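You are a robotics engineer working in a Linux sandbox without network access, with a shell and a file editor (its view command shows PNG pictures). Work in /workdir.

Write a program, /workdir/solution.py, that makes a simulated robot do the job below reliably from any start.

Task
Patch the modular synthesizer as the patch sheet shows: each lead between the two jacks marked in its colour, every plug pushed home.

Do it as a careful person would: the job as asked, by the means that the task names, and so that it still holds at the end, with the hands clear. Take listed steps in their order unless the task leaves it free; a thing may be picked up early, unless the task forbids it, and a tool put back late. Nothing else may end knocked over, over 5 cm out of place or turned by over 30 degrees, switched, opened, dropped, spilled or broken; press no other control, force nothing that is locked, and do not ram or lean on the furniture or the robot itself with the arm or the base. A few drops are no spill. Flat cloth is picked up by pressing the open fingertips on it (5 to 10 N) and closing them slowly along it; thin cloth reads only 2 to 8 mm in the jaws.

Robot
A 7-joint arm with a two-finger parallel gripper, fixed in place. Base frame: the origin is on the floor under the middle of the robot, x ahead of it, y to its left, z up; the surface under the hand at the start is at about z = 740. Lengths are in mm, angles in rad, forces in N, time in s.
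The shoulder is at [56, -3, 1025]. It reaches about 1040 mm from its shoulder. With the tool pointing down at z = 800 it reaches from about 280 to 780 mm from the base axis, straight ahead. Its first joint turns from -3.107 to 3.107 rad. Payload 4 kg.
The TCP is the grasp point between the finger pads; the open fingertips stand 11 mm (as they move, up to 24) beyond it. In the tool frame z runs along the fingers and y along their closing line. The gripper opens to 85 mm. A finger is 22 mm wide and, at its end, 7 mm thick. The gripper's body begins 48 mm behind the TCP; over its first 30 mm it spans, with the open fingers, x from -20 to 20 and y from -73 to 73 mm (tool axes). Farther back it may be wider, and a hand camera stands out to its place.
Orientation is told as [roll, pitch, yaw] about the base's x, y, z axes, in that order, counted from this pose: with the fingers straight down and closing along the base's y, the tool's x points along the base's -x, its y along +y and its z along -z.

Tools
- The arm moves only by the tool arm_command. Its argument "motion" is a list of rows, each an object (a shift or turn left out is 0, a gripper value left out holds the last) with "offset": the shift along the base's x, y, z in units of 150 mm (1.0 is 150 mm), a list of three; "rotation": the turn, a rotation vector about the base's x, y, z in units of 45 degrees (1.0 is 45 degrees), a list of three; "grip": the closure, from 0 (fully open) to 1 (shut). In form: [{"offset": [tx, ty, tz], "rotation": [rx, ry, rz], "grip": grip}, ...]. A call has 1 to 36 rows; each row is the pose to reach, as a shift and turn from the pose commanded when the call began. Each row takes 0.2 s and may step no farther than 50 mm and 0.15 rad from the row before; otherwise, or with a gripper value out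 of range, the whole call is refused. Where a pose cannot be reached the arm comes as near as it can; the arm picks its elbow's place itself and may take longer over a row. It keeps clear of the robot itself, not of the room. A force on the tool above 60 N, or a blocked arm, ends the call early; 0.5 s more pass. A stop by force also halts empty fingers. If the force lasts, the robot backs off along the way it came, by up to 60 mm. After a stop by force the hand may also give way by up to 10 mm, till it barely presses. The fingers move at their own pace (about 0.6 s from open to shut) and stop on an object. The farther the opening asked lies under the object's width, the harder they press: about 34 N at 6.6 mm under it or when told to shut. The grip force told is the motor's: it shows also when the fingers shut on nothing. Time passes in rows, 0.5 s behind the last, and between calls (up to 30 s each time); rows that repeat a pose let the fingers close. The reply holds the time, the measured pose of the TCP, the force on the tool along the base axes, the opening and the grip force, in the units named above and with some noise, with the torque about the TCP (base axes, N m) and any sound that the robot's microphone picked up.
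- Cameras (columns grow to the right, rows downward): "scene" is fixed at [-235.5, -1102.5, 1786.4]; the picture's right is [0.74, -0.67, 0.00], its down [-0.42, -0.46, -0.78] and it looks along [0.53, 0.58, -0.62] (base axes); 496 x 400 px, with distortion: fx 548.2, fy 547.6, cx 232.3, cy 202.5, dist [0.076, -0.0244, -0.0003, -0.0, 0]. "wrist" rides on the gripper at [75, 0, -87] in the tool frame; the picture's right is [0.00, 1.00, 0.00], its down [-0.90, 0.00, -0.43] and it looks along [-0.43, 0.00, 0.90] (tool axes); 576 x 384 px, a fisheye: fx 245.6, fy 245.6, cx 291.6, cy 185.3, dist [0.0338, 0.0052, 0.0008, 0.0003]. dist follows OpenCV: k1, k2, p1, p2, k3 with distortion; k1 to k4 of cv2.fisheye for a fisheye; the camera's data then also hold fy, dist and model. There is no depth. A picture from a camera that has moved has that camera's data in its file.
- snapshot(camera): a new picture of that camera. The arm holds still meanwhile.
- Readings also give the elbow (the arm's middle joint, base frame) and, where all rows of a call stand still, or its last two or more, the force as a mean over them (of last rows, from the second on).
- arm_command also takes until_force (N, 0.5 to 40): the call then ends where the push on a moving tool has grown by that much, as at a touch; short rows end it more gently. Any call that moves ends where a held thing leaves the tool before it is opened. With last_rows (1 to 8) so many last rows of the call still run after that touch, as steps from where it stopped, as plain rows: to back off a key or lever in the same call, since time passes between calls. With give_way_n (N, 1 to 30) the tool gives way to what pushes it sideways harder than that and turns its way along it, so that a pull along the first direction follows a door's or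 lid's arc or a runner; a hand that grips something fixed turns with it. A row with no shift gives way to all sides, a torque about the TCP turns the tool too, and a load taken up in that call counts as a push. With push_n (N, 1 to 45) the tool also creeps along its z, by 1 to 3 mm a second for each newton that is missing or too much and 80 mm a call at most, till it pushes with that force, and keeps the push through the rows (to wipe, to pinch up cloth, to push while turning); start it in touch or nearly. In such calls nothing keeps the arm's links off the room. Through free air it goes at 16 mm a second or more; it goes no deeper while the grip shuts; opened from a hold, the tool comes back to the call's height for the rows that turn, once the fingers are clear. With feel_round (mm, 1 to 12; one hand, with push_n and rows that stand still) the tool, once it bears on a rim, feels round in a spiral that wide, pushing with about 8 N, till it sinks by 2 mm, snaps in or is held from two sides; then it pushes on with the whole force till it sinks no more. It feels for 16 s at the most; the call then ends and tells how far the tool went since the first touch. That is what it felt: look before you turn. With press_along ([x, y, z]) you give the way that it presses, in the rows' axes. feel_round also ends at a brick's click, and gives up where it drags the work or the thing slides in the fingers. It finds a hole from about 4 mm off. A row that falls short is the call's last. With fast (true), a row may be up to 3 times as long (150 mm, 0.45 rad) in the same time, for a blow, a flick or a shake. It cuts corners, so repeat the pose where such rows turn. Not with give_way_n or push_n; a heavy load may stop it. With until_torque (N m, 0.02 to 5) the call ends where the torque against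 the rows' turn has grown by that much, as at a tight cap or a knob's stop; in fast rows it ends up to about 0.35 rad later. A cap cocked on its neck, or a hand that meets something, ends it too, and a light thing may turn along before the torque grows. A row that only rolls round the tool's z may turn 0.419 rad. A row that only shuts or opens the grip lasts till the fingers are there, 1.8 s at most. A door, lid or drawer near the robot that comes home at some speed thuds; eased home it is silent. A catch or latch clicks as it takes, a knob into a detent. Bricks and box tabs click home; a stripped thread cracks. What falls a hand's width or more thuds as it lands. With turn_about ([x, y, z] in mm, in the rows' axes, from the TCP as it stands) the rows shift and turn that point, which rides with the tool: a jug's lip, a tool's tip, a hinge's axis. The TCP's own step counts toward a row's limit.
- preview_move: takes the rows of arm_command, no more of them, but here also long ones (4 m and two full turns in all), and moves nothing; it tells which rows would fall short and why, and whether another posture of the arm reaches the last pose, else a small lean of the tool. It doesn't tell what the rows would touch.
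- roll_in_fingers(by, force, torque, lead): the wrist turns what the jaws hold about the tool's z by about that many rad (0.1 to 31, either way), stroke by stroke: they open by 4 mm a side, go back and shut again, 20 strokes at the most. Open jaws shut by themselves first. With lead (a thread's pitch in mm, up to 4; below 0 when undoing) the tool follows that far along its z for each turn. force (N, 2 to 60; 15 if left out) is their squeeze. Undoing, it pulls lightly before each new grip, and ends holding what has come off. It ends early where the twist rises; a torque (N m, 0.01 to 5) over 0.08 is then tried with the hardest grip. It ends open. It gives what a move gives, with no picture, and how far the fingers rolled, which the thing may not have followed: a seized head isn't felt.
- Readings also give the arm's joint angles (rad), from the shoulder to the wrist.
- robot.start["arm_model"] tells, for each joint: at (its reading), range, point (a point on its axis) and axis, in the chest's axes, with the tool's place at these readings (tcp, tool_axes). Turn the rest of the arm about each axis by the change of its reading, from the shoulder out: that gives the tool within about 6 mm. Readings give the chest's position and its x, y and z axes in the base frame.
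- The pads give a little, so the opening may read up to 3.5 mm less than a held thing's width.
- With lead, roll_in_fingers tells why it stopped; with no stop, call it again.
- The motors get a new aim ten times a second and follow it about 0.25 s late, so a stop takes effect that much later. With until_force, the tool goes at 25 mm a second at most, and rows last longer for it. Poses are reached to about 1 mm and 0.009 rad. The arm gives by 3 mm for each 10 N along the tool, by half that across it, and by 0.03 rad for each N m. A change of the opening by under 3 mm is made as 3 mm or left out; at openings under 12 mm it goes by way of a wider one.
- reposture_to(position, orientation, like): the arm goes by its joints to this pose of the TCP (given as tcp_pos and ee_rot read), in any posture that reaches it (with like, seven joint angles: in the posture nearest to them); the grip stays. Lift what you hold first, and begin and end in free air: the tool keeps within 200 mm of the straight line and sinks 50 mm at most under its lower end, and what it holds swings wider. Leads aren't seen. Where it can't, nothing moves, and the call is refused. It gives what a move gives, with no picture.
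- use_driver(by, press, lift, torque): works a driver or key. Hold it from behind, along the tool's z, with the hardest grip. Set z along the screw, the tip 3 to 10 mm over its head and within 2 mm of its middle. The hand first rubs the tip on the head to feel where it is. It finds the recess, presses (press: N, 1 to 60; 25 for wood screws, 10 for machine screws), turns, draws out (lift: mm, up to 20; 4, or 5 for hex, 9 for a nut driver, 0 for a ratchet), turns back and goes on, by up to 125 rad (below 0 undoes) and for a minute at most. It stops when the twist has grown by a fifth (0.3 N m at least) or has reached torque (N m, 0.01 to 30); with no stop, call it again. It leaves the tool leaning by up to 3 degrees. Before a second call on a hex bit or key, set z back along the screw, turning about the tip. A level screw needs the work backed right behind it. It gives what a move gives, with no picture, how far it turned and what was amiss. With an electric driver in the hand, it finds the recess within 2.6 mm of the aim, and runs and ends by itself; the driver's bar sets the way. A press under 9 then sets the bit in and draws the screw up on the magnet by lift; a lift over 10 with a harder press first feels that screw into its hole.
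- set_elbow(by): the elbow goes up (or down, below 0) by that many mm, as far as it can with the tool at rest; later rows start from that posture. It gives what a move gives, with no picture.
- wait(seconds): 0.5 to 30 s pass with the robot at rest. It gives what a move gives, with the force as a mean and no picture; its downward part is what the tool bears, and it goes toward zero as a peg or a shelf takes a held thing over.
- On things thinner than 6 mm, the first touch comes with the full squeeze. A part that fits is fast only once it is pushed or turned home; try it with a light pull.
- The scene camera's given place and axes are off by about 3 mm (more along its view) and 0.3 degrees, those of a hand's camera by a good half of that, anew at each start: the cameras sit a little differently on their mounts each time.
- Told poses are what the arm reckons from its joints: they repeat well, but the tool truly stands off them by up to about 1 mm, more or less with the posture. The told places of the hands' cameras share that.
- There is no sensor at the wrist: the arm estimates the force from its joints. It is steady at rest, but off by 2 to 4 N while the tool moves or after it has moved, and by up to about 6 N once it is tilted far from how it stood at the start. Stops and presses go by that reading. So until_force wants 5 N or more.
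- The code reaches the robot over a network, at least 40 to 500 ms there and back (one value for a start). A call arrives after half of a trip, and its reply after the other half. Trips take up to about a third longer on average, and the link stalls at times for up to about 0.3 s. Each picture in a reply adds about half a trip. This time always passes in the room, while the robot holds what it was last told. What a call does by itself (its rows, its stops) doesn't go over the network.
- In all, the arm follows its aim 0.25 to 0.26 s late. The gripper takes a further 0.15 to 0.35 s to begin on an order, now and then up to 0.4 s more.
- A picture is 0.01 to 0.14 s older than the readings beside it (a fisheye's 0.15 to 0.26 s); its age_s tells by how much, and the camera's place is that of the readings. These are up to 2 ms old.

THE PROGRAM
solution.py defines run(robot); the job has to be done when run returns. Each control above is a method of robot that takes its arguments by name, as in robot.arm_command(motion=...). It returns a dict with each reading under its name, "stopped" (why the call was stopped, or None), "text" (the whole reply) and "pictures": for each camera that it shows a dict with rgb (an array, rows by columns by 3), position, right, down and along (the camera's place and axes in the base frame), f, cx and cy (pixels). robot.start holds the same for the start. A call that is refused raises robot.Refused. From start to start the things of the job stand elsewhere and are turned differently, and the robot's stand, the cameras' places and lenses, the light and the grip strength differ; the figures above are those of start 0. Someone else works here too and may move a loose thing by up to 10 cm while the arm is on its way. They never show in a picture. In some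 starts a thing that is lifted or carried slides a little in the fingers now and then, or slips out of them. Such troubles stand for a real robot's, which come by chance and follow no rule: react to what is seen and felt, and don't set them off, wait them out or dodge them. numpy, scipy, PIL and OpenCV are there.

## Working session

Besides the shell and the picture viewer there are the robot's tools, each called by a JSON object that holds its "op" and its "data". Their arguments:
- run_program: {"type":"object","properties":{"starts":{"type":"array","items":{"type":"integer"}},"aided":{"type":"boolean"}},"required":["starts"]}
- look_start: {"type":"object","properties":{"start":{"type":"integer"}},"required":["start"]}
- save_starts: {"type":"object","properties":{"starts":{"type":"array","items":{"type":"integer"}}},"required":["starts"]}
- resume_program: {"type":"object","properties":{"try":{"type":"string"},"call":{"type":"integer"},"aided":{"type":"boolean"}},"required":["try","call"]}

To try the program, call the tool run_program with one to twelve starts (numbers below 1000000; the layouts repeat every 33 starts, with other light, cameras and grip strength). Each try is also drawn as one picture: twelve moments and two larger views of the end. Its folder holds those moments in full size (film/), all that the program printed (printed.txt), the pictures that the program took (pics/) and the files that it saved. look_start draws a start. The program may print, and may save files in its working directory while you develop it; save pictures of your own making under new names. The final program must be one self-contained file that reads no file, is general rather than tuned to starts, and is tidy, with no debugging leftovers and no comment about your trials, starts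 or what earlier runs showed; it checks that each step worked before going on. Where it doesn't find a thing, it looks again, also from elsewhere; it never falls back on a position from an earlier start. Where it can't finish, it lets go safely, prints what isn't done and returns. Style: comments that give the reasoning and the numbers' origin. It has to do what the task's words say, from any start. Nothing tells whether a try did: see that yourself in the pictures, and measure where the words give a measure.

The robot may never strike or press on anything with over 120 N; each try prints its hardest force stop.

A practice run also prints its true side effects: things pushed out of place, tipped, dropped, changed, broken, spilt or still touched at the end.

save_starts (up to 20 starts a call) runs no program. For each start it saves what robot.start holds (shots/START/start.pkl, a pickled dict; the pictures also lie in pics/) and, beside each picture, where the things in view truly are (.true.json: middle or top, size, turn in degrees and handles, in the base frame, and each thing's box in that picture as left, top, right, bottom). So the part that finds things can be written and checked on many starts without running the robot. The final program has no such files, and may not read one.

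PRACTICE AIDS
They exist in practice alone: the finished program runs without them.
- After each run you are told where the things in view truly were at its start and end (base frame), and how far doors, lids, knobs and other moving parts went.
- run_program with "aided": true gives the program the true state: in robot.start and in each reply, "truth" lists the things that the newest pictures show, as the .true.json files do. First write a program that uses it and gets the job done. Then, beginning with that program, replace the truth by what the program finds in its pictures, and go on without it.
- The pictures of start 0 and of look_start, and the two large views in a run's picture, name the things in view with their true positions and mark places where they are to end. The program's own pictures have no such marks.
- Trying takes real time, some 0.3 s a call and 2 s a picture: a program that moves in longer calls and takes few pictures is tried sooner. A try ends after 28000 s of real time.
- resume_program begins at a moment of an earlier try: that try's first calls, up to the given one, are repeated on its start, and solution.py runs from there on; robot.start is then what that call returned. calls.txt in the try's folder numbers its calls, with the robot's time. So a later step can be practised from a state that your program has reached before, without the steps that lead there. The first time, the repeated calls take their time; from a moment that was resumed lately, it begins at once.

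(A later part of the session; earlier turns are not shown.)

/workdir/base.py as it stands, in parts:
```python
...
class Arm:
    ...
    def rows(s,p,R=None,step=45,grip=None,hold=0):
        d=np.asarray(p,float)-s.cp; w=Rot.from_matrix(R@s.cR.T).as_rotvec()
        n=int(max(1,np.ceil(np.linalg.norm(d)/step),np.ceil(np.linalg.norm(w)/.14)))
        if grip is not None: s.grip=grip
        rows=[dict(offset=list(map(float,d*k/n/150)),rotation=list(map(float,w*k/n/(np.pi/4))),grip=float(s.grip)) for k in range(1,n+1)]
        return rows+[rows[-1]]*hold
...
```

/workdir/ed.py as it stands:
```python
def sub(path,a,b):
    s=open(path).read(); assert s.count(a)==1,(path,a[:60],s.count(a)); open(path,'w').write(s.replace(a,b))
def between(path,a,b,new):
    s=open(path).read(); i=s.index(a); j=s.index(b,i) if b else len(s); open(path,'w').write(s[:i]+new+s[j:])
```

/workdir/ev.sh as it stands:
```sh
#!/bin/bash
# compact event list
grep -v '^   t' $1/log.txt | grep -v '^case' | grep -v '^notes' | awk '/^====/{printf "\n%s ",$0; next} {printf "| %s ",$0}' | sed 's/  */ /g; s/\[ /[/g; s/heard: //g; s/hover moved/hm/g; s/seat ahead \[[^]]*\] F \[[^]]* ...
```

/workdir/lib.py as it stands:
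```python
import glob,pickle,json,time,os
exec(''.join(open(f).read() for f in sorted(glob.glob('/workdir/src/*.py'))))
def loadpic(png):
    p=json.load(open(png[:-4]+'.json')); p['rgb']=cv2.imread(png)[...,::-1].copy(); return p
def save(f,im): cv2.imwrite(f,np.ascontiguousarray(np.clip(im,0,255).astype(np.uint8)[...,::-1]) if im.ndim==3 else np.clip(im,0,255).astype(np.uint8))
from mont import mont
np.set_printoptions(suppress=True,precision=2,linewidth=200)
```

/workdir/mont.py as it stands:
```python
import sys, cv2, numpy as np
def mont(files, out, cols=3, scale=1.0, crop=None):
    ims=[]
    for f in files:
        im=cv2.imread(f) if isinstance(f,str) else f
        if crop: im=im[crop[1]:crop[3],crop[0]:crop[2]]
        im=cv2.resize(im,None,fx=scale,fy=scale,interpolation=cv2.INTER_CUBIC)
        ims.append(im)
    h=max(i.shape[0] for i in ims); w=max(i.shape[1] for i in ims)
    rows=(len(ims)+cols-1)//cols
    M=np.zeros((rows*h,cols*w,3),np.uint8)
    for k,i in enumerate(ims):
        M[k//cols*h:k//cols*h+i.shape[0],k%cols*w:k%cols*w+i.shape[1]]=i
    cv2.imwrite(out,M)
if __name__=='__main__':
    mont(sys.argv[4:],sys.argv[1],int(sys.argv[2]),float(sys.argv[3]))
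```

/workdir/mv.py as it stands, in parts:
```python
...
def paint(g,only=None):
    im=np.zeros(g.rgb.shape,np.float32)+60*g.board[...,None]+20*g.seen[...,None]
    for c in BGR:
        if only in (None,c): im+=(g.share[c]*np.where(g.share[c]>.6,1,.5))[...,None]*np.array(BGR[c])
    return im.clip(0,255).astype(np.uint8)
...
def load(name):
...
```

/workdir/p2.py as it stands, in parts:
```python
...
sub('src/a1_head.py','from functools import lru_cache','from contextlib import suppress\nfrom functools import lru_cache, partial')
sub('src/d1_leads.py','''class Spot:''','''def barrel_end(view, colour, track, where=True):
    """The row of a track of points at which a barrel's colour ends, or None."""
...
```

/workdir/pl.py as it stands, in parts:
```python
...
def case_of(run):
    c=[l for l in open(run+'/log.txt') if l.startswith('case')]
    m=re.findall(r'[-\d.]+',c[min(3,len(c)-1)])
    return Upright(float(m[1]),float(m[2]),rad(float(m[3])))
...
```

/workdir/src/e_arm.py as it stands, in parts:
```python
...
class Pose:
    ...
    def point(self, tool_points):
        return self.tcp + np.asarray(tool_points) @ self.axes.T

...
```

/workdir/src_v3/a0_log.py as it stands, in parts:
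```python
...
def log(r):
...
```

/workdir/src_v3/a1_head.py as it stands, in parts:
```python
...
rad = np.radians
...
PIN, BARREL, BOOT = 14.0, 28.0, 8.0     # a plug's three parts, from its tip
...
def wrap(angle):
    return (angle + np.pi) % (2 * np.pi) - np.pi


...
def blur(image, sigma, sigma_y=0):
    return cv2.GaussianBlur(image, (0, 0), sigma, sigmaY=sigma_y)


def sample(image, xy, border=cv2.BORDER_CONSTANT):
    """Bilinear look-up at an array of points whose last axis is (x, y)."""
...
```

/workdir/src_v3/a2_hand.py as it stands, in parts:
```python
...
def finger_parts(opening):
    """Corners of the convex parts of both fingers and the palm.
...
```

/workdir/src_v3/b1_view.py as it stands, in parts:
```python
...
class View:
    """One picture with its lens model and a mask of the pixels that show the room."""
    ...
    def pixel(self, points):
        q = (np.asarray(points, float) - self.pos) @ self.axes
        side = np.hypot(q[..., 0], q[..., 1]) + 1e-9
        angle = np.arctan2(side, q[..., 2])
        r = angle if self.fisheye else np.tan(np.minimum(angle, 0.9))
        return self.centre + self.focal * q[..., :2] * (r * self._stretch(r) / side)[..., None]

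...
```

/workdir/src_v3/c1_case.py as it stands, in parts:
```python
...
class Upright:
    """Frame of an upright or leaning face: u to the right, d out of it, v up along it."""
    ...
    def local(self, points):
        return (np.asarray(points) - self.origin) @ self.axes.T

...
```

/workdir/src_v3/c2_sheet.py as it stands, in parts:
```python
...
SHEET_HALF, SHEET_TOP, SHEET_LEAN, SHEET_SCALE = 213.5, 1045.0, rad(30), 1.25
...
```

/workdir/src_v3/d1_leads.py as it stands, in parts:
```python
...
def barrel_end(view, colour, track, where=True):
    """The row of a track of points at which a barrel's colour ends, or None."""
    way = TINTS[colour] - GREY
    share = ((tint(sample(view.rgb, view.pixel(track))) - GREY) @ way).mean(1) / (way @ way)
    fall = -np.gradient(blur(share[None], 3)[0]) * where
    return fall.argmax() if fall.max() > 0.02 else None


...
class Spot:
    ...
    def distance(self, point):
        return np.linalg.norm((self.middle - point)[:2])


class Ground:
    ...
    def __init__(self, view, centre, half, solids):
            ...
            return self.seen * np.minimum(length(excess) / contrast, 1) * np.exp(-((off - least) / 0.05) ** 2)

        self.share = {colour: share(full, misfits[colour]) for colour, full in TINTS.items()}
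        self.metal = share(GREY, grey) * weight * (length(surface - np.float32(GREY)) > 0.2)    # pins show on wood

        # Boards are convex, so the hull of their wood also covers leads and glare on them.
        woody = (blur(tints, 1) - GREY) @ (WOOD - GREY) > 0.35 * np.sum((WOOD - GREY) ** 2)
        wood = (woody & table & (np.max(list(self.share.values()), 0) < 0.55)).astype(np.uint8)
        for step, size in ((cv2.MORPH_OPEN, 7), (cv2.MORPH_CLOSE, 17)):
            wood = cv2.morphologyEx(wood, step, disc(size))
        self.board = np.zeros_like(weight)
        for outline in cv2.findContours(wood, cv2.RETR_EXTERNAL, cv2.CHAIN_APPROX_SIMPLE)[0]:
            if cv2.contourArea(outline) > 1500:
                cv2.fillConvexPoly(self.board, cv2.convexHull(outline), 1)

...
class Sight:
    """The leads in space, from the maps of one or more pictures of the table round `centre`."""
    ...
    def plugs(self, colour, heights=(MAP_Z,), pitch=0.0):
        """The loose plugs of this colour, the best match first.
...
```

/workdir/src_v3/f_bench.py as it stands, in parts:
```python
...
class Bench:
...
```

View /workdir/v/a.png

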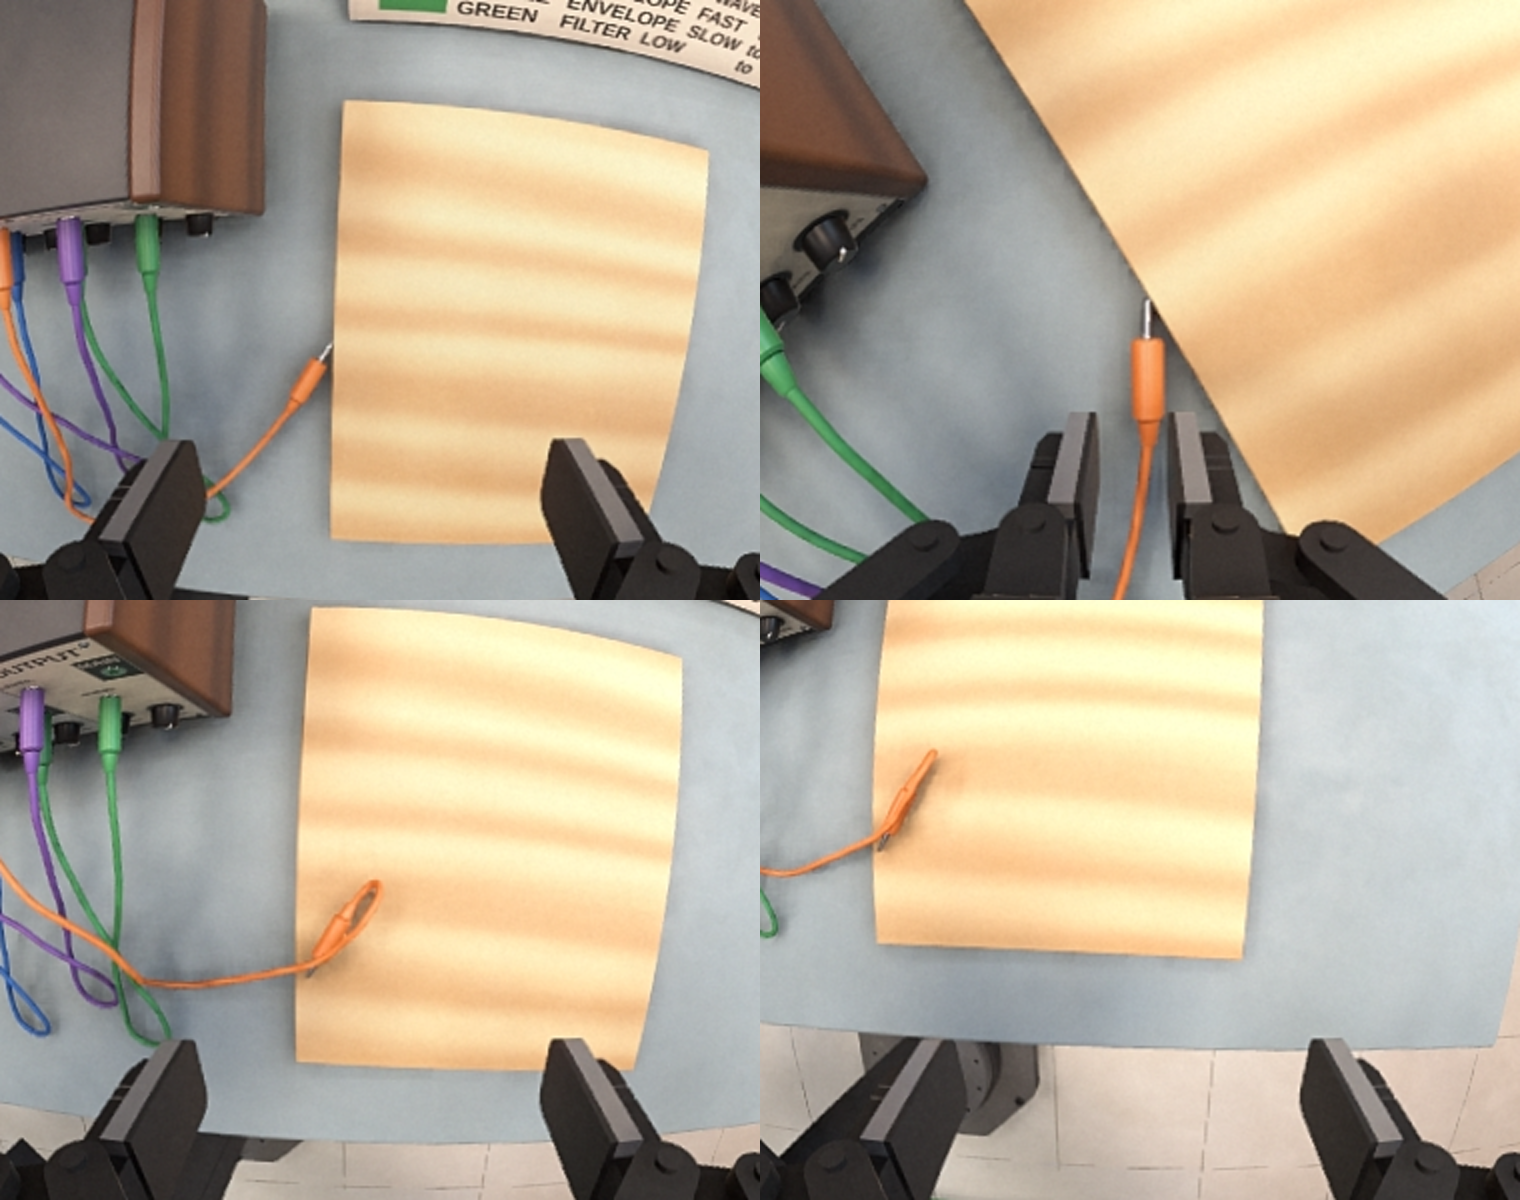

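```bash
cd /workdir && cat pl.py; python3 - <<'E'
import re
# picture index of log events
L=open('runs/022_start131/log.txt').read().splitlines()
import glob
fs=sorted(glob.glob('runs/022_start131/pics/*_wrist.png'),key=lambda f:int(f.split('/')[-1].split('_')[0]))
print(len(fs))
import json
T=[(json.load(open(f[:-4]+'.json')).get('t'),f) for f in fs[:3]]
print(T, json.load(open(fs[5][:-4]+'.json')).keys())
t=0
for l in L:
    m=re.match(r'   t=([\d.]+)',l)
    if m: t=float(m[1])
    elif 900<t<1330 and (l.startswith('slip') or l.startswith('notes') or 'TROUBLE' in l or l.startswith('found')): print(t,l[:200])
E
grep -n snapshot runs/022_start131/calls.txt | sed -n '1,3p'
```

```text
# list pictures of a run with the hand's place in the case frame
import sys,re
from lib import *
def case_of(run):
    c=[l for l in open(run+'/log.txt') if l.startswith('case')]
    m=re.findall(r'[-\d.]+',c[min(3,len(c)-1)])
    return Upright(float(m[1]),float(m[2]),rad(float(m[3])))
def pics(run):
    case=case_of(run); out=[]
    for f in sorted(glob.glob(run+'/pics/*_wrist.png'),key=lambda f:int(os.path.basename(f).split('_')[0])):
        p=json.load(open(f[:-4]+'.json'))
        axes=np.array([p['right'],p['down'],p['along']]).T@CAMERA_AXES.T
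        tcp=np.array(p['position'])-axes@CAMERA_AT
        pose=Pose.of_tool(tcp,axes)
        out.append((f,case.local(pose.tips),np.degrees(wrap(pose.heading-case.heading)),np.degrees(pose.tilt)))
    return out
if __name__=='__main__':
    for f,l,h,t in pics(sys.argv[1]):
        print(os.path.basename(f)[:3],l.round().astype(int).tolist(),round(h),round(t),end=' ; ')
387
[(None, 'runs/022_start131/pics/000_wrist.png'), (None, 'runs/022_start131/pics/004_wrist.png'), (None, 'runs/022_start131/pics/008_wrist.png')] dict_keys(['position', 'right', 'down', 'along', 'f', 'cx', 'cy', 'fy', 'dist', 'model', 'age_s'])
905.9 notes [ 0.95  0.71  0.03 10.33  2.81  0.  ] [-163.  192.  746.] -5 [ 0.95  0.71  0.03 10.35  2.83  0.  ] [-163.  192.  746.] -5
905.9 found red [-163.  192.  746.] h118 p0
931.7 slip -1.4 w=10.2
957.4 notes [ 0.99  0.83  0.07 11.17  2.51  0.04] [-328.   -7.  753.] -2 [ 0.98  0.85  0.08 10.12  2.41  0.04] [-358.   -6.  752.] -2 [ 0.98  0.85  0.08 10.13  2.41  0.04] [-358.   -6.  752.] -2
957.4 found pink [-328.   -7.  754.] h3 p0 [-358.   -6.  754.] h2 p0
985.5 notes [ 0.99  0.86  0.08 10.91  2.34  0.05] [-324.   37.  753.] -2 [ 0.99  0.86  0.08 10.92  2.34  0.05] [-324.   37.  753.] -2 [9.700e-01 8.300e-01 6.000e-02 1.034e+01 2.730e+00 1.000e-02] [-356.   1
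985.5 found pink [-324.   37.  754.] h1 p0 [-356.   16.  754.] h-4 p0
1003.1 TROUBLE stopped in row 5: the held thing left the tool; the commanded pose is now the measured one
1019.9 notes [ 0.99  0.81  0.07 11.05  2.66  0.03] [-320.   23.  753.] -2 [ 0.97  0.82  0.07 10.43  2.72  0.02] [-357.   17.  753.] -2 [ 0.97  0.82  0.07 10.43  2.72  0.02] [-357.   17.  753.] -2
1019.9 found pink [-320.   23.  754.] h-9 p0 [-357.   17.  754.] h-5 p0
1039.2 slip 4.6 w=10.2
1039.2 TROUBLE the pink plug has slipped in the fingers
1063.5 notes [ 0.99  0.86  0.08 10.46  2.32  0.02] [-340.   24.  753.] -2 [ 0.99  0.86  0.08 10.46  2.32  0.02] [-340.   24.  753.] -2 [ 0.98  0.85  0.07 10.21  2.25  0.03] [-318.   23.  753.] -2
1063.5 found pink [-318.   23.  754.] h-5 p0 [-340.   24.  754.] h-10 p0
1088.7 notes [ 0.99  0.86  0.09 10.98  2.41  0.03] [-320.   67.  753.] -2 [ 0.99  0.86  0.08 10.67  2.33  0.05] [-341.   42.  754.] -3
1088.7 found pink [-320.   67.  754.] h-1 p0 [-341.   42.  754.] h-13 p0
1108.3 slip 4.3 w=10.2
1108.3 TROUBLE the pink plug has slipped in the fingers
1131.8 notes [ 0.86  0.71  0.06  3.2   1.01 -0.01] [-314.  256.  752.] -1 [0.79 0.68 0.07 2.68 1.16 0.01] [-345.  254.  750.] 4
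1141.5 notes 
1150.6 notes [0.92 0.71 0.07 3.86 1.02 0.  ] [-341.  204.  751.] 2
1159.4 notes [0.79 0.69 0.06 4.28 1.15 0.  ] [-344.  246.  749.] 5 [ 0.77  0.62  0.08  3.85  1.22 -0.  ] [-312.  244.  751.] 3
1168.3 notes 
1177.7 notes 
1187.2 notes [0.91 0.67 0.08 3.49 0.77 0.  ] [-335.   94.  753.] 5 [0.9  0.52 0.09 3.14 0.86 0.  ] [-315.   92.  754.] 3
1197.9 notes 
1197.9 TROUBLE no loose pink plug was found
1226.0 notes [0.86 0.7  0.08 2.86 0.89 0.01] [-313.  255.  752.] -3 [ 0.86  0.7   0.07  3.1   0.92 -0.  ] [-313.  256.  751.] -0
1236.0 notes 
1244.8 notes [0.92 0.68 0.05 3.79 1.09 0.  ] [-340.  204.  751.] 2 [0.85 0.7  0.06 2.65 0.84 0.  ] [-306.  204.  751.] 1
1253.7 notes [0.81 0.66 0.06 4.38 1.37 0.  ] [-343.  246.  748.] 10 [0.8  0.67 0.07 3.49 0.96 0.  ] [-310.  240.  751.] 2
1262.6 notes [0.87 0.8  0.11 3.98 0.98 0.  ] [-337.  148.  751.] 1 [0.87 0.82 0.09 4.05 1.01 0.  ] [-309.  146.  751.] -0
1271.2 notes [0.7  0.82 0.1  4.77 1.15 0.02] [-331.   55.  753.] -6
1280.9 notes 
1290.3 notes [0.91 0.68 0.07 3.53 0.76 0.  ] [-334.   93.  753.] 3
1300.8 notes 
1300.8 TROUBLE no loose pink plug was found
3:3 16.3 s snapshot
6:6 28.9 s snapshot
8:8 31.2 s snapshot
```

```bash
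cd /workdir && cat > at.py <<'E'
from lib import *
import re
from pl import case_of
def snaps(run):
    ts=[(float(l.split()[1]),int(l.split()[0])) for l in open(run+'/calls.txt') if 'snapshot' in l]
    fs=sorted(glob.glob(run+'/pics/*.png'),key=lambda f:int(os.path.basename(f).split('_')[0]))
    fs=[f for f in fs if not os.path.basename(f).startswith('000')]
    assert len(fs)==len(ts),(len(fs),len(ts))
    return [(t,c,f) for (t,c),f in zip(ts,fs)]
def before(run,t,n=1): return [f for tt,c,f in snaps(run) if tt<=t+0.05][-n:]
def bench(run,pl={}):
    b=Bench(); b.case=case_of(run); b.plugged=dict(pl)
    m=re.search(r'sheet [\d.]+ \[(.*?)\]',open(run+'/log.txt').read())[1].split()
    b.sheet=Upright(*b.case.point(float(m[0]),float(m[1]),0)[:2],b.case.heading,SHEET_LEAN)
    return b
def views(run,fs,w=85):
    m=re.search(r'too high \[(.*?)\]',open(run+'/log.txt').read(),re.S)
    a=np.median([float(x) for x in m[1].split()]) if m else 0
    V=[View(loadpic(f),w) for f in fs]
    for v in V: v.pos+=a*v.axes[:,2]
    return V
E
python3 - <<'E'
from at import *
r='runs/022_start131'
fs=before(r,1131.8,3)+before(r,1039.2)+before(r,1108.3)+before('runs/022_start115',1e9,1)
print(fs)
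import subprocess
L=open('runs/022_start115/log.txt').read().splitlines(); t=0; ex=[]
for l in L:
    m=re.match(r'   t=([\d.]+)',l)
    if m: t=float(m[1])
    elif l.startswith('slip') and abs(float(l.split()[1]))>3: print(t,l); ex+=before('runs/022_start115',t)
ims=[cv2.resize(cv2.imread(f)[0:300,100:480],None,fx=1.4,fy=1.4,interpolation=cv2.INTER_CUBIC) for f in fs[:3]]
ims2=[cv2.resize(cv2.imread(f)[150:300,232:352],(399,420),interpolation=cv2.INTER_CUBIC) for f in fs[3:5]+ex]
cv2.imwrite('v/a.png',np.vstack([np.hstack(ims),np.hstack(ims2)]))
E
```

```text
['runs/022_start131/pics/628_wrist.png', 'runs/022_start131/pics/630_wrist.png', 'runs/022_start131/pics/632_wrist.png', 'runs/022_start131/pics/564_wrist.png', 'runs/022_start131/pics/608_wrist.png', 'runs/022_start115/pics/574_wrist.png']
650.0 slip inf w=10.8
876.0 slip 11.3 w=10.3
```

View /workdir/v/a.png

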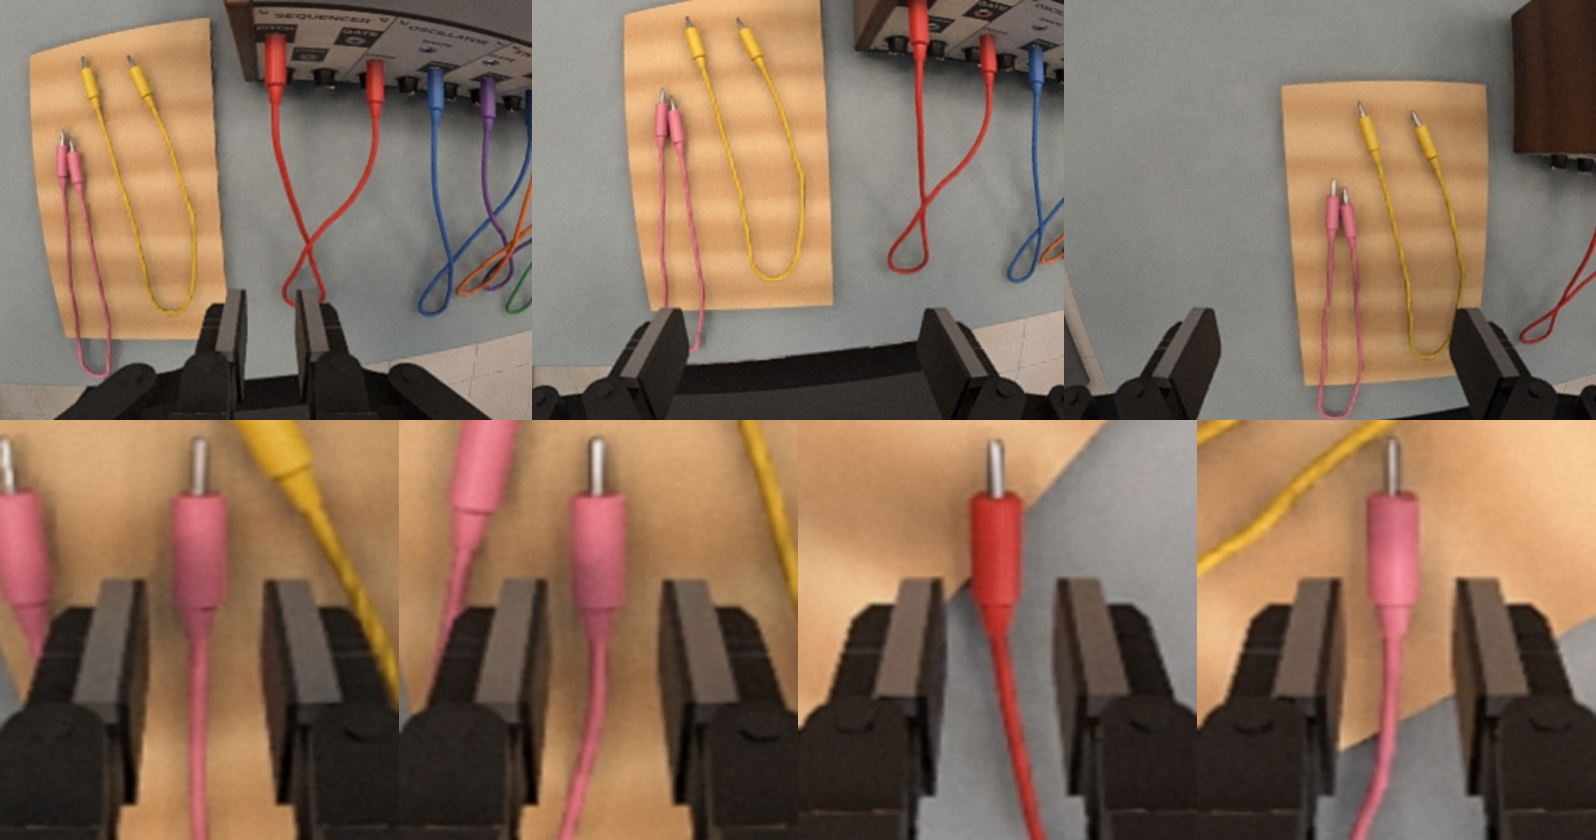

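```bash
cd /workdir && python3 - <<'E'
from at import *
def after(r,t): return [f for tt,c,f in snaps(r) if tt>t][0]
fs=[after('runs/022_start131',1039.2),after('runs/022_start131',1108.3),after('runs/022_start115',650),after('runs/022_start115',876),after('runs/022_start131',931.7)]
print(fs)
ims2=[cv2.resize(cv2.imread(f)[150:300,242:342],(320,480),interpolation=cv2.INTER_CUBIC) for f in fs]
cv2.imwrite('v/a.png',np.hstack(ims2))
E
./ev.sh runs/022_start115 | grep TROUBLE | cut -c1-1500
```

```text
['runs/022_start131/pics/571_wrist.png', 'runs/022_start131/pics/616_wrist.png', 'runs/022_start115/pics/354_wrist.png', 'runs/022_start115/pics/480_wrist.png', 'runs/022_start131/pics/506_wrist.png']
== -4 red | f [-235 19 754] h24 | drag to [-146 208 754] | pinched 2.9 at [-176 139 746] touch 740.3 | f [-203 87 754] h33 | hm 0.3 m0.90 | picked w=10.8 touch 749.2 r -0.7 m [3.4 -0.2 21.7] | slip inf w=10.8 | TROUBLE the red plug has slipped in the fingers | gap -4 None 0.57 | gap -4 None 0.57 | gap -4 None 0.56 | f [-215 74 754] h37 | drag to [-140 146 754] | pinched 2.9 at [-176 120 748] touch 740.6 | f [-189 104 747] h44 p-6 | drag to [-119 162 754] | pinched 3.1 at [-155 135 741] touch 740.3 | f [-178 144 746] h68 | hm 0.4 m0.93 | picked w=10.3 touch 741.1 r -0.8 m [4 0.3 21.9] | slip -0.4 w=10.8 | felt -4 depth 7.7 off [-0.1 -7.7 -1.4] | S 12.7 snap | S 12.8 
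== -3 pink | f [-323 19 754] h47 | drag to [-151 138 754] | pinched 2.9 at [-230 94 757] touch 748.1 | f [-247 66 754] h52 | hm 0.6 m0.99 | picked w=10.3 touch 749.2 r -0.7 m [4 0.3 21.8] | slip 11.3 w=10.3 | TROUBLE the pink plug has slipped in the fingers | gap -3 None 0.25 | gap -3 None 0.22 | gap -3 None 0.23 | f [-248 66 754] h51 | hm 0.6 m0.99 | picked w=10.8 touch 749.1 r -0.8 m [3.7 -0.4 22 ] | slip 0.3 w=10.3 | felt -3 depth 8.8 off [-0.1 -8.8 -1.2] | S 14.0 snap | S 13.9 
```

View /workdir/v/a.png

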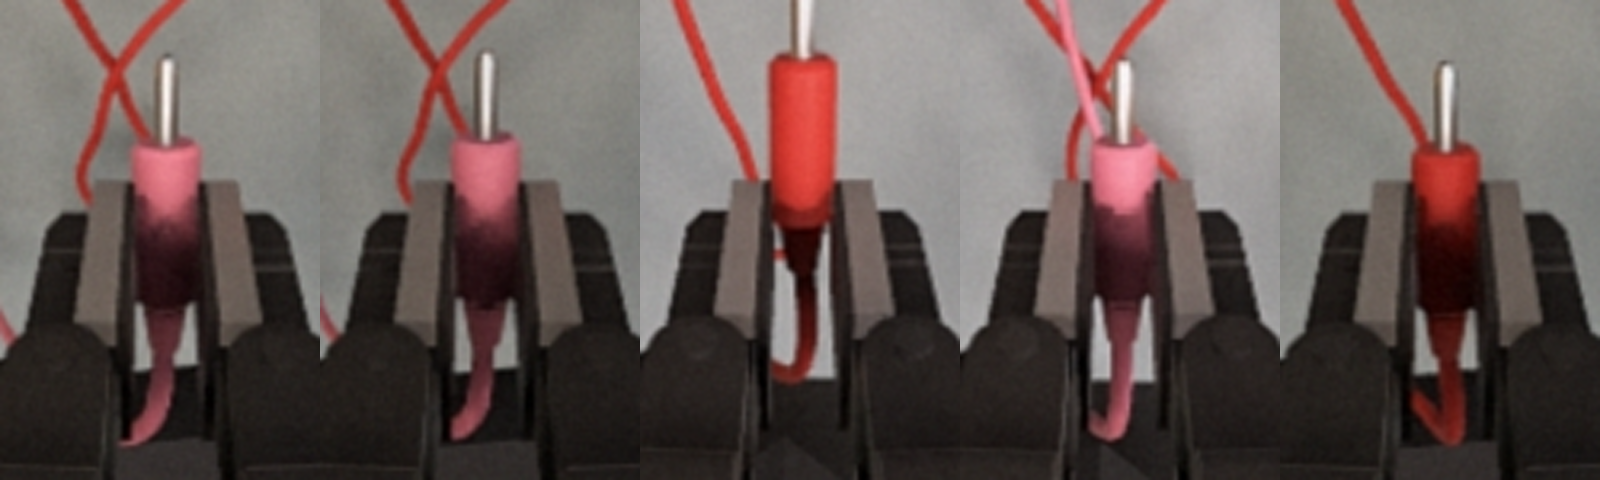

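```bash
cd /workdir && cat > t8.py <<'E'
from at import *
def centre(view, colour, middle, tilt):
    axis, up = np.array([np.cos(tilt), 0, np.sin(tilt)]), np.array([np.sin(tilt), 0, -np.cos(tilt)])
    along = np.arange(4, 24, 0.25)
    ridge = middle + 2 * up + along[:, None, None] * axis + np.outer([-0.7,0,0.7], [0, 1, 0])
    end = barrel_end(view, colour, view.tcp + ridge @ view.tool_axes.T)
    return np.inf if end is None else along[end] - BARREL / 2
def lateral(V):
    """shift of camera along tool y from the symmetry of the fingers"""
    v=V[0]; grey=np.median([x.grey for x in V],0).astype(np.float32)
    tip=finger_parts(85)[0][:,2].max()
    y,z=np.meshgrid(np.arange(30,65,.25),np.arange(tip-25,tip-2))
    best=[]
    shifts=np.arange(-7,7.1,.25)
    for s in shifts:
        a,b=(np.gradient(blur(sample(grey,v.pixel(v.tcp+np.dstack([np.full_like(y,11),side*y+s,z])@v.tool_axes.T)),2),axis=1) for side in (-1,1))
        best.append((a*b).sum()/np.sqrt((a*a).sum()*(b*b).sum()))
    return shifts[np.argmax(best)],max(best)
for r in sorted(glob.glob('runs/02[12]*')):
    S=snaps(r); t=0; rows=[]; L=open(r+'/log.txt').read()
    n=6 if '022' in r else 2
    lat=lateral([View(loadpic(f)) for _,_,f in S[2:2+n]])
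    for l in L.splitlines():
        m=re.match(r'   t=([\d.]+)',l)
        if m: t=float(m[1])
        elif l.startswith('==== jack'): col=l.split()[-1]
        elif l.startswith('picked'): mid=np.array([float(x) for x in re.search(r'm \[(.*?)\]',l)[1].split()])*[1,0,1]; tilt=rad(float(l.split()[-1]))
        elif l.startswith('slip'):
            f=[f for tt,c,f in S if tt>t][0]; v=views(r,[f],10.5)[0]
            rows.append([float(l.split()[1]),centre(v,col,mid+[0,lat[0],0],tilt),np.nan,col[0]])
        elif l.startswith('seat') and 'snap' in l: rows[-1][2]=float(re.search(r'depth ([\d.]+)',l)[1])
    a=np.array([x[:3] for x in rows]); true=a[:,0]-(a[:,2]-np.nanmedian(a[:,2]))   # slip that would have given the usual depth
    ok=np.isfinite(true)
    u=np.median([float(m.split()[0]) for m in re.findall(r'felt.*off \[(.*?)\]',L)])
    print(r[5:],'lat %.2f (%.2f) u %.1f'%(*lat,u),'home %.1f'%np.nanmedian(a[:,2]),'old-true %.1f+-%.1f'%(np.median((a[:,0]-true)[ok]),np.std((a[:,0]-true)[ok])),'new-true %.1f+-%.1f'%(np.median((a[:,1]-true)[ok]),np.std((a[:,1]-true)[ok])),'new',np.percentile(a[:,1],[0,50,90]).round(1),[(x[0],x[1],x[3]) for x in rows if abs(x[0])>3 or abs(x[1])>3])
E
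python3 t8.py 2>&1 | sed 's/np.float64//g' | cut -c1-300
```

```text
numpy/_core/_methods.py:190: RuntimeWarning: invalid value encountered in subtract
  x = asanyarray(arr - arrmean)
021_start102 lat -1.75 (0.96) u 3.0 home 15.0 old-true 0.0+-0.4 new-true 0.4+-0.4 new [-1.  -0.1  0.9] []
021_start35 lat 0.00 (0.97) u 1.0 home 13.9 old-true 0.0+-0.3 new-true -0.3+-0.3 new [-1.  -0.2  0.2] []
021_start45 lat -1.50 (0.93) u 1.6 home 12.2 old-true 0.0+-0.4 new-true 0.2+-nan new [-5.5 -0.5  0.4] [(-0.9, inf, 'g'), (-0.9, (-5.5), 'r')]
021_start64 lat 2.00 (0.91) u -0.9 home 13.3 old-true -0.0+-0.6 new-true 0.3+-0.5 new [-1.8 -0.8 -0.1] []
022_start110 lat -0.75 (0.98) u -0.4 home 14.7 old-true 0.0+-0.6 new-true -0.3+-0.6 new [-1.   0.2  0.9] []
022_start115 lat 0.50 (0.96) u -0.1 home 13.4 old-true 0.0+-0.4 new-true -0.4+-0.4 new [-1.5 -1.1 -0.2] [(inf, inf, 'r'), (11.3, (-0.25), 'p')]
022_start131 lat 0.75 (0.96) u -0.2 home 14.6 old-true 0.0+-1.1 new-true -0.3+-0.6 new [-1.2  0.2  0.8] [(4.6, (0.75), 'p'), (4.3, (0.5), 'p'), (3.6, (1.25), 'p'), (3.3, (-0.5), 'p')]
022_start148 lat -2.75 (0.92) u 4.5 home 12.1 old-true 0.0+-0.4 new-true 0.9+-0.4 new [-1.8 -0.5  0.4] []
022_start152 lat 1.50 (0.92) u -0.6 home 14.1 old-true 0.0+-0.5 new-true 0.1+-0.5 new [0.  0.2 0.8] []
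022_start78 lat 0.00 (0.99) u -1.0 home 13.8 old-true 0.0+-0.5 new-true -0.5+-0.5 new [-2.  -0.9  0.4] []
```

```bash
cd /workdir && python3 - <<'E'
from ed import *
sub('src/d1_leads.py','for step, size in ((cv2.MORPH_OPEN, 7), (cv2.MORPH_CLOSE, 17)):','for step, size in ((cv2.MORPH_OPEN, 15), (cv2.MORPH_CLOSE, 25)):')
E
cat > t9.py <<'E'
from at import *
from mv import paint
import sys
R={6:'green',4:'green',2:'blue',-2:'blue',5:'purple',0:'purple',3:'orange'}
def nums(r,ns): return [f'{r}/pics/{n:03d}_wrist.png' for n in ns]
r1,r2='runs/022_start131','runs/022_start148'
H={'pair':(r1,[f for t,c,f in snaps(r1) if t>1120][-0:][:0] or nums(r1,(630,632,634)),(-330,55),'pink',{**R,1:'orange',-7:'red',-4:'red'}),
 'edge':(r2,nums(r2,(257,259,261)),(240,50),'orange',R),
 'hook':(r2,nums(r2,(617,619,621)),(260,110),'orange',R),
 'hook2':(r2,nums(r2,(486,488,490)),(260,110),'orange',R),
 'hook3':(r2,nums(r2,(551,553,555)),(260,110),'orange',R),
 'thick':(r2,nums(r2,(288,290,292)),(194,100),'orange',R),
 'back':(r2,nums(r2,(341,343,345)),(260,110),'orange',R)}
def get(n):
    r,fs,t,c,pl=H[n]; b=bench(r,pl); V=views(r,fs)
    return Sight(V,b,b.case.point(*t,0)-50*b.case.inward,190),b,c
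if __name__=='__main__':
  ims=[]
  for n in sys.argv[1:] or H:
    S,b,c=get(n); F=S.plugs(c,np.arange(744,790,3.)); N=[]
    for m in S.notes:
        if all(m[-1].distance(k[-1].middle)>6 for k in N): N.append(m)
    print(n,' | '.join('%s%s %s h%.0f p%.0f'%('*'*(m[-1] in F),np.round(m[:-1],2),b.case.local(m[-1].middle).round(),np.degrees(wrap(m[-1].heading-b.case.heading)),np.degrees(m[-1].pitch)) for m in N[:4]))
    ims.append(np.hstack([paint(g,c)[140:380,140:380] for g in S.grounds]+[S.grounds[1].rgb[140:380,140:380,::-1].astype(np.uint8)]))
  cv2.imwrite('v/a.png',cv2.resize(np.vstack(ims[:4]),None,fx=1.4,fy=1.4))
E
ls runs/022_start131/pics | sed -n '/^62[0-9]/p;/^63[0-9]/p' | grep png | tr '\n' ' '; python3 t9.py
```

```text
624_wrist.png 626_wrist.png 628_wrist.png 630_wrist.png 632_wrist.png 634_wrist.png 636_wrist.png 638_wrist.png pair [ 0.86  0.76  0.69  4.07  1.02 -0.58] [-342.  205.  751.] h176 p2 | [0.86 0.71 0.08 2.73 0.88 0.  ] [-314.  255.  753.] h167 p-4 | [0.79 0.68 0.07 2.66 1.14 0.01] [-345.  254.  750.] h177 p3 | [ 0.72  0.84  0.93  4.09  0.98 -0.  ] [-315.   64.  754.] h-2 p-0
edge [ 0.92  0.58  0.93  3.03  1.06 -0.5 ] [ 87. 195. 756.] h110 p1 | [ 0.9   0.55  0.86  2.87  0.93 -0.41] [ 55. 203. 757.] h103 p2 | *[0.84 0.59 0.05 8.29 2.31 0.39] [194. 100. 748.] h-34 p3 | [0.76 0.51 0.92 1.98 0.75 0.08] [ 62. 203. 766.] h107 p-27
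hook [0.65 0.17 0.56 0.91 0.76 0.02] [351. 216. 756.] h91 p-2 | [ 0.62  0.18  0.15  1.67  1.43 -0.  ] [423. 219. 754.] h-97 p13 | [ 0.57  0.17  0.03  1.15  1.28 -0.  ] [386. 210. 784.] h-93 p2 | [ 0.53  0.49  0.49  1.77  1.11 -0.13] [ 47. 121. 744.] h55 p2
hook2 [0.61 0.59 0.98 3.2  1.   0.09] [145. 178. 757.] h112 p1 | [ 0.59  0.5   0.63  2.45  1.06 -0.37] [ 31. 104. 764.] h53 p-2 | [0.56 0.62 0.53 2.87 0.86 0.03] [131. 179. 756.] h104 p-1 | [0.52 0.54 0.06 2.32 0.96 0.  ] [ 46.  97. 788.] h53 p-1
hook3 [ 0.83  0.66  0.87  3.59  0.92 -0.56] [176. 157. 751.] h-77 p-11 | [ 0.77  0.65  0.87  3.55  0.91 -0.62] [184. 155. 753.] h-77 p-11 | [ 0.54  0.57  0.56  2.22  1.19 -0.1 ] [ 55. 125. 746.] h53 p0 | [0.53 0.79 0.75 2.92 0.43 0.35] [218. 147. 754.] h131 p12
thick [ 0.63  0.5   0.07  3.18  0.94 -0.02] [  2.  57. 779.] h21 p-5 | [ 0.54  0.65  0.72  4.61  1.07 -0.16] [ 63. 126. 786.] h47 p5 | [0.51 0.67 0.57 3.29 0.63 0.05] [ 76. 143. 783.] h-138 p3 | [ 0.49  0.63  0.    2.36  0.87 -0.  ] [  9.  55. 788.] h21 p-7
back *[ 0.85  0.57  0.05  7.73  2.68 -0.02] [179. 127. 746.] h-155 p0 | [ 0.63  0.17  0.19  1.68  1.74 -0.  ] [423. 219. 753.] h-97 p15 | [0.59 0.79 0.38 3.57 0.94 0.  ] [158. 163. 784.] h157 p25 | [ 0.54  0.5   0.73  2.44  0.88 -0.28] [ 35. 121. 746.] h-126 p-1
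```

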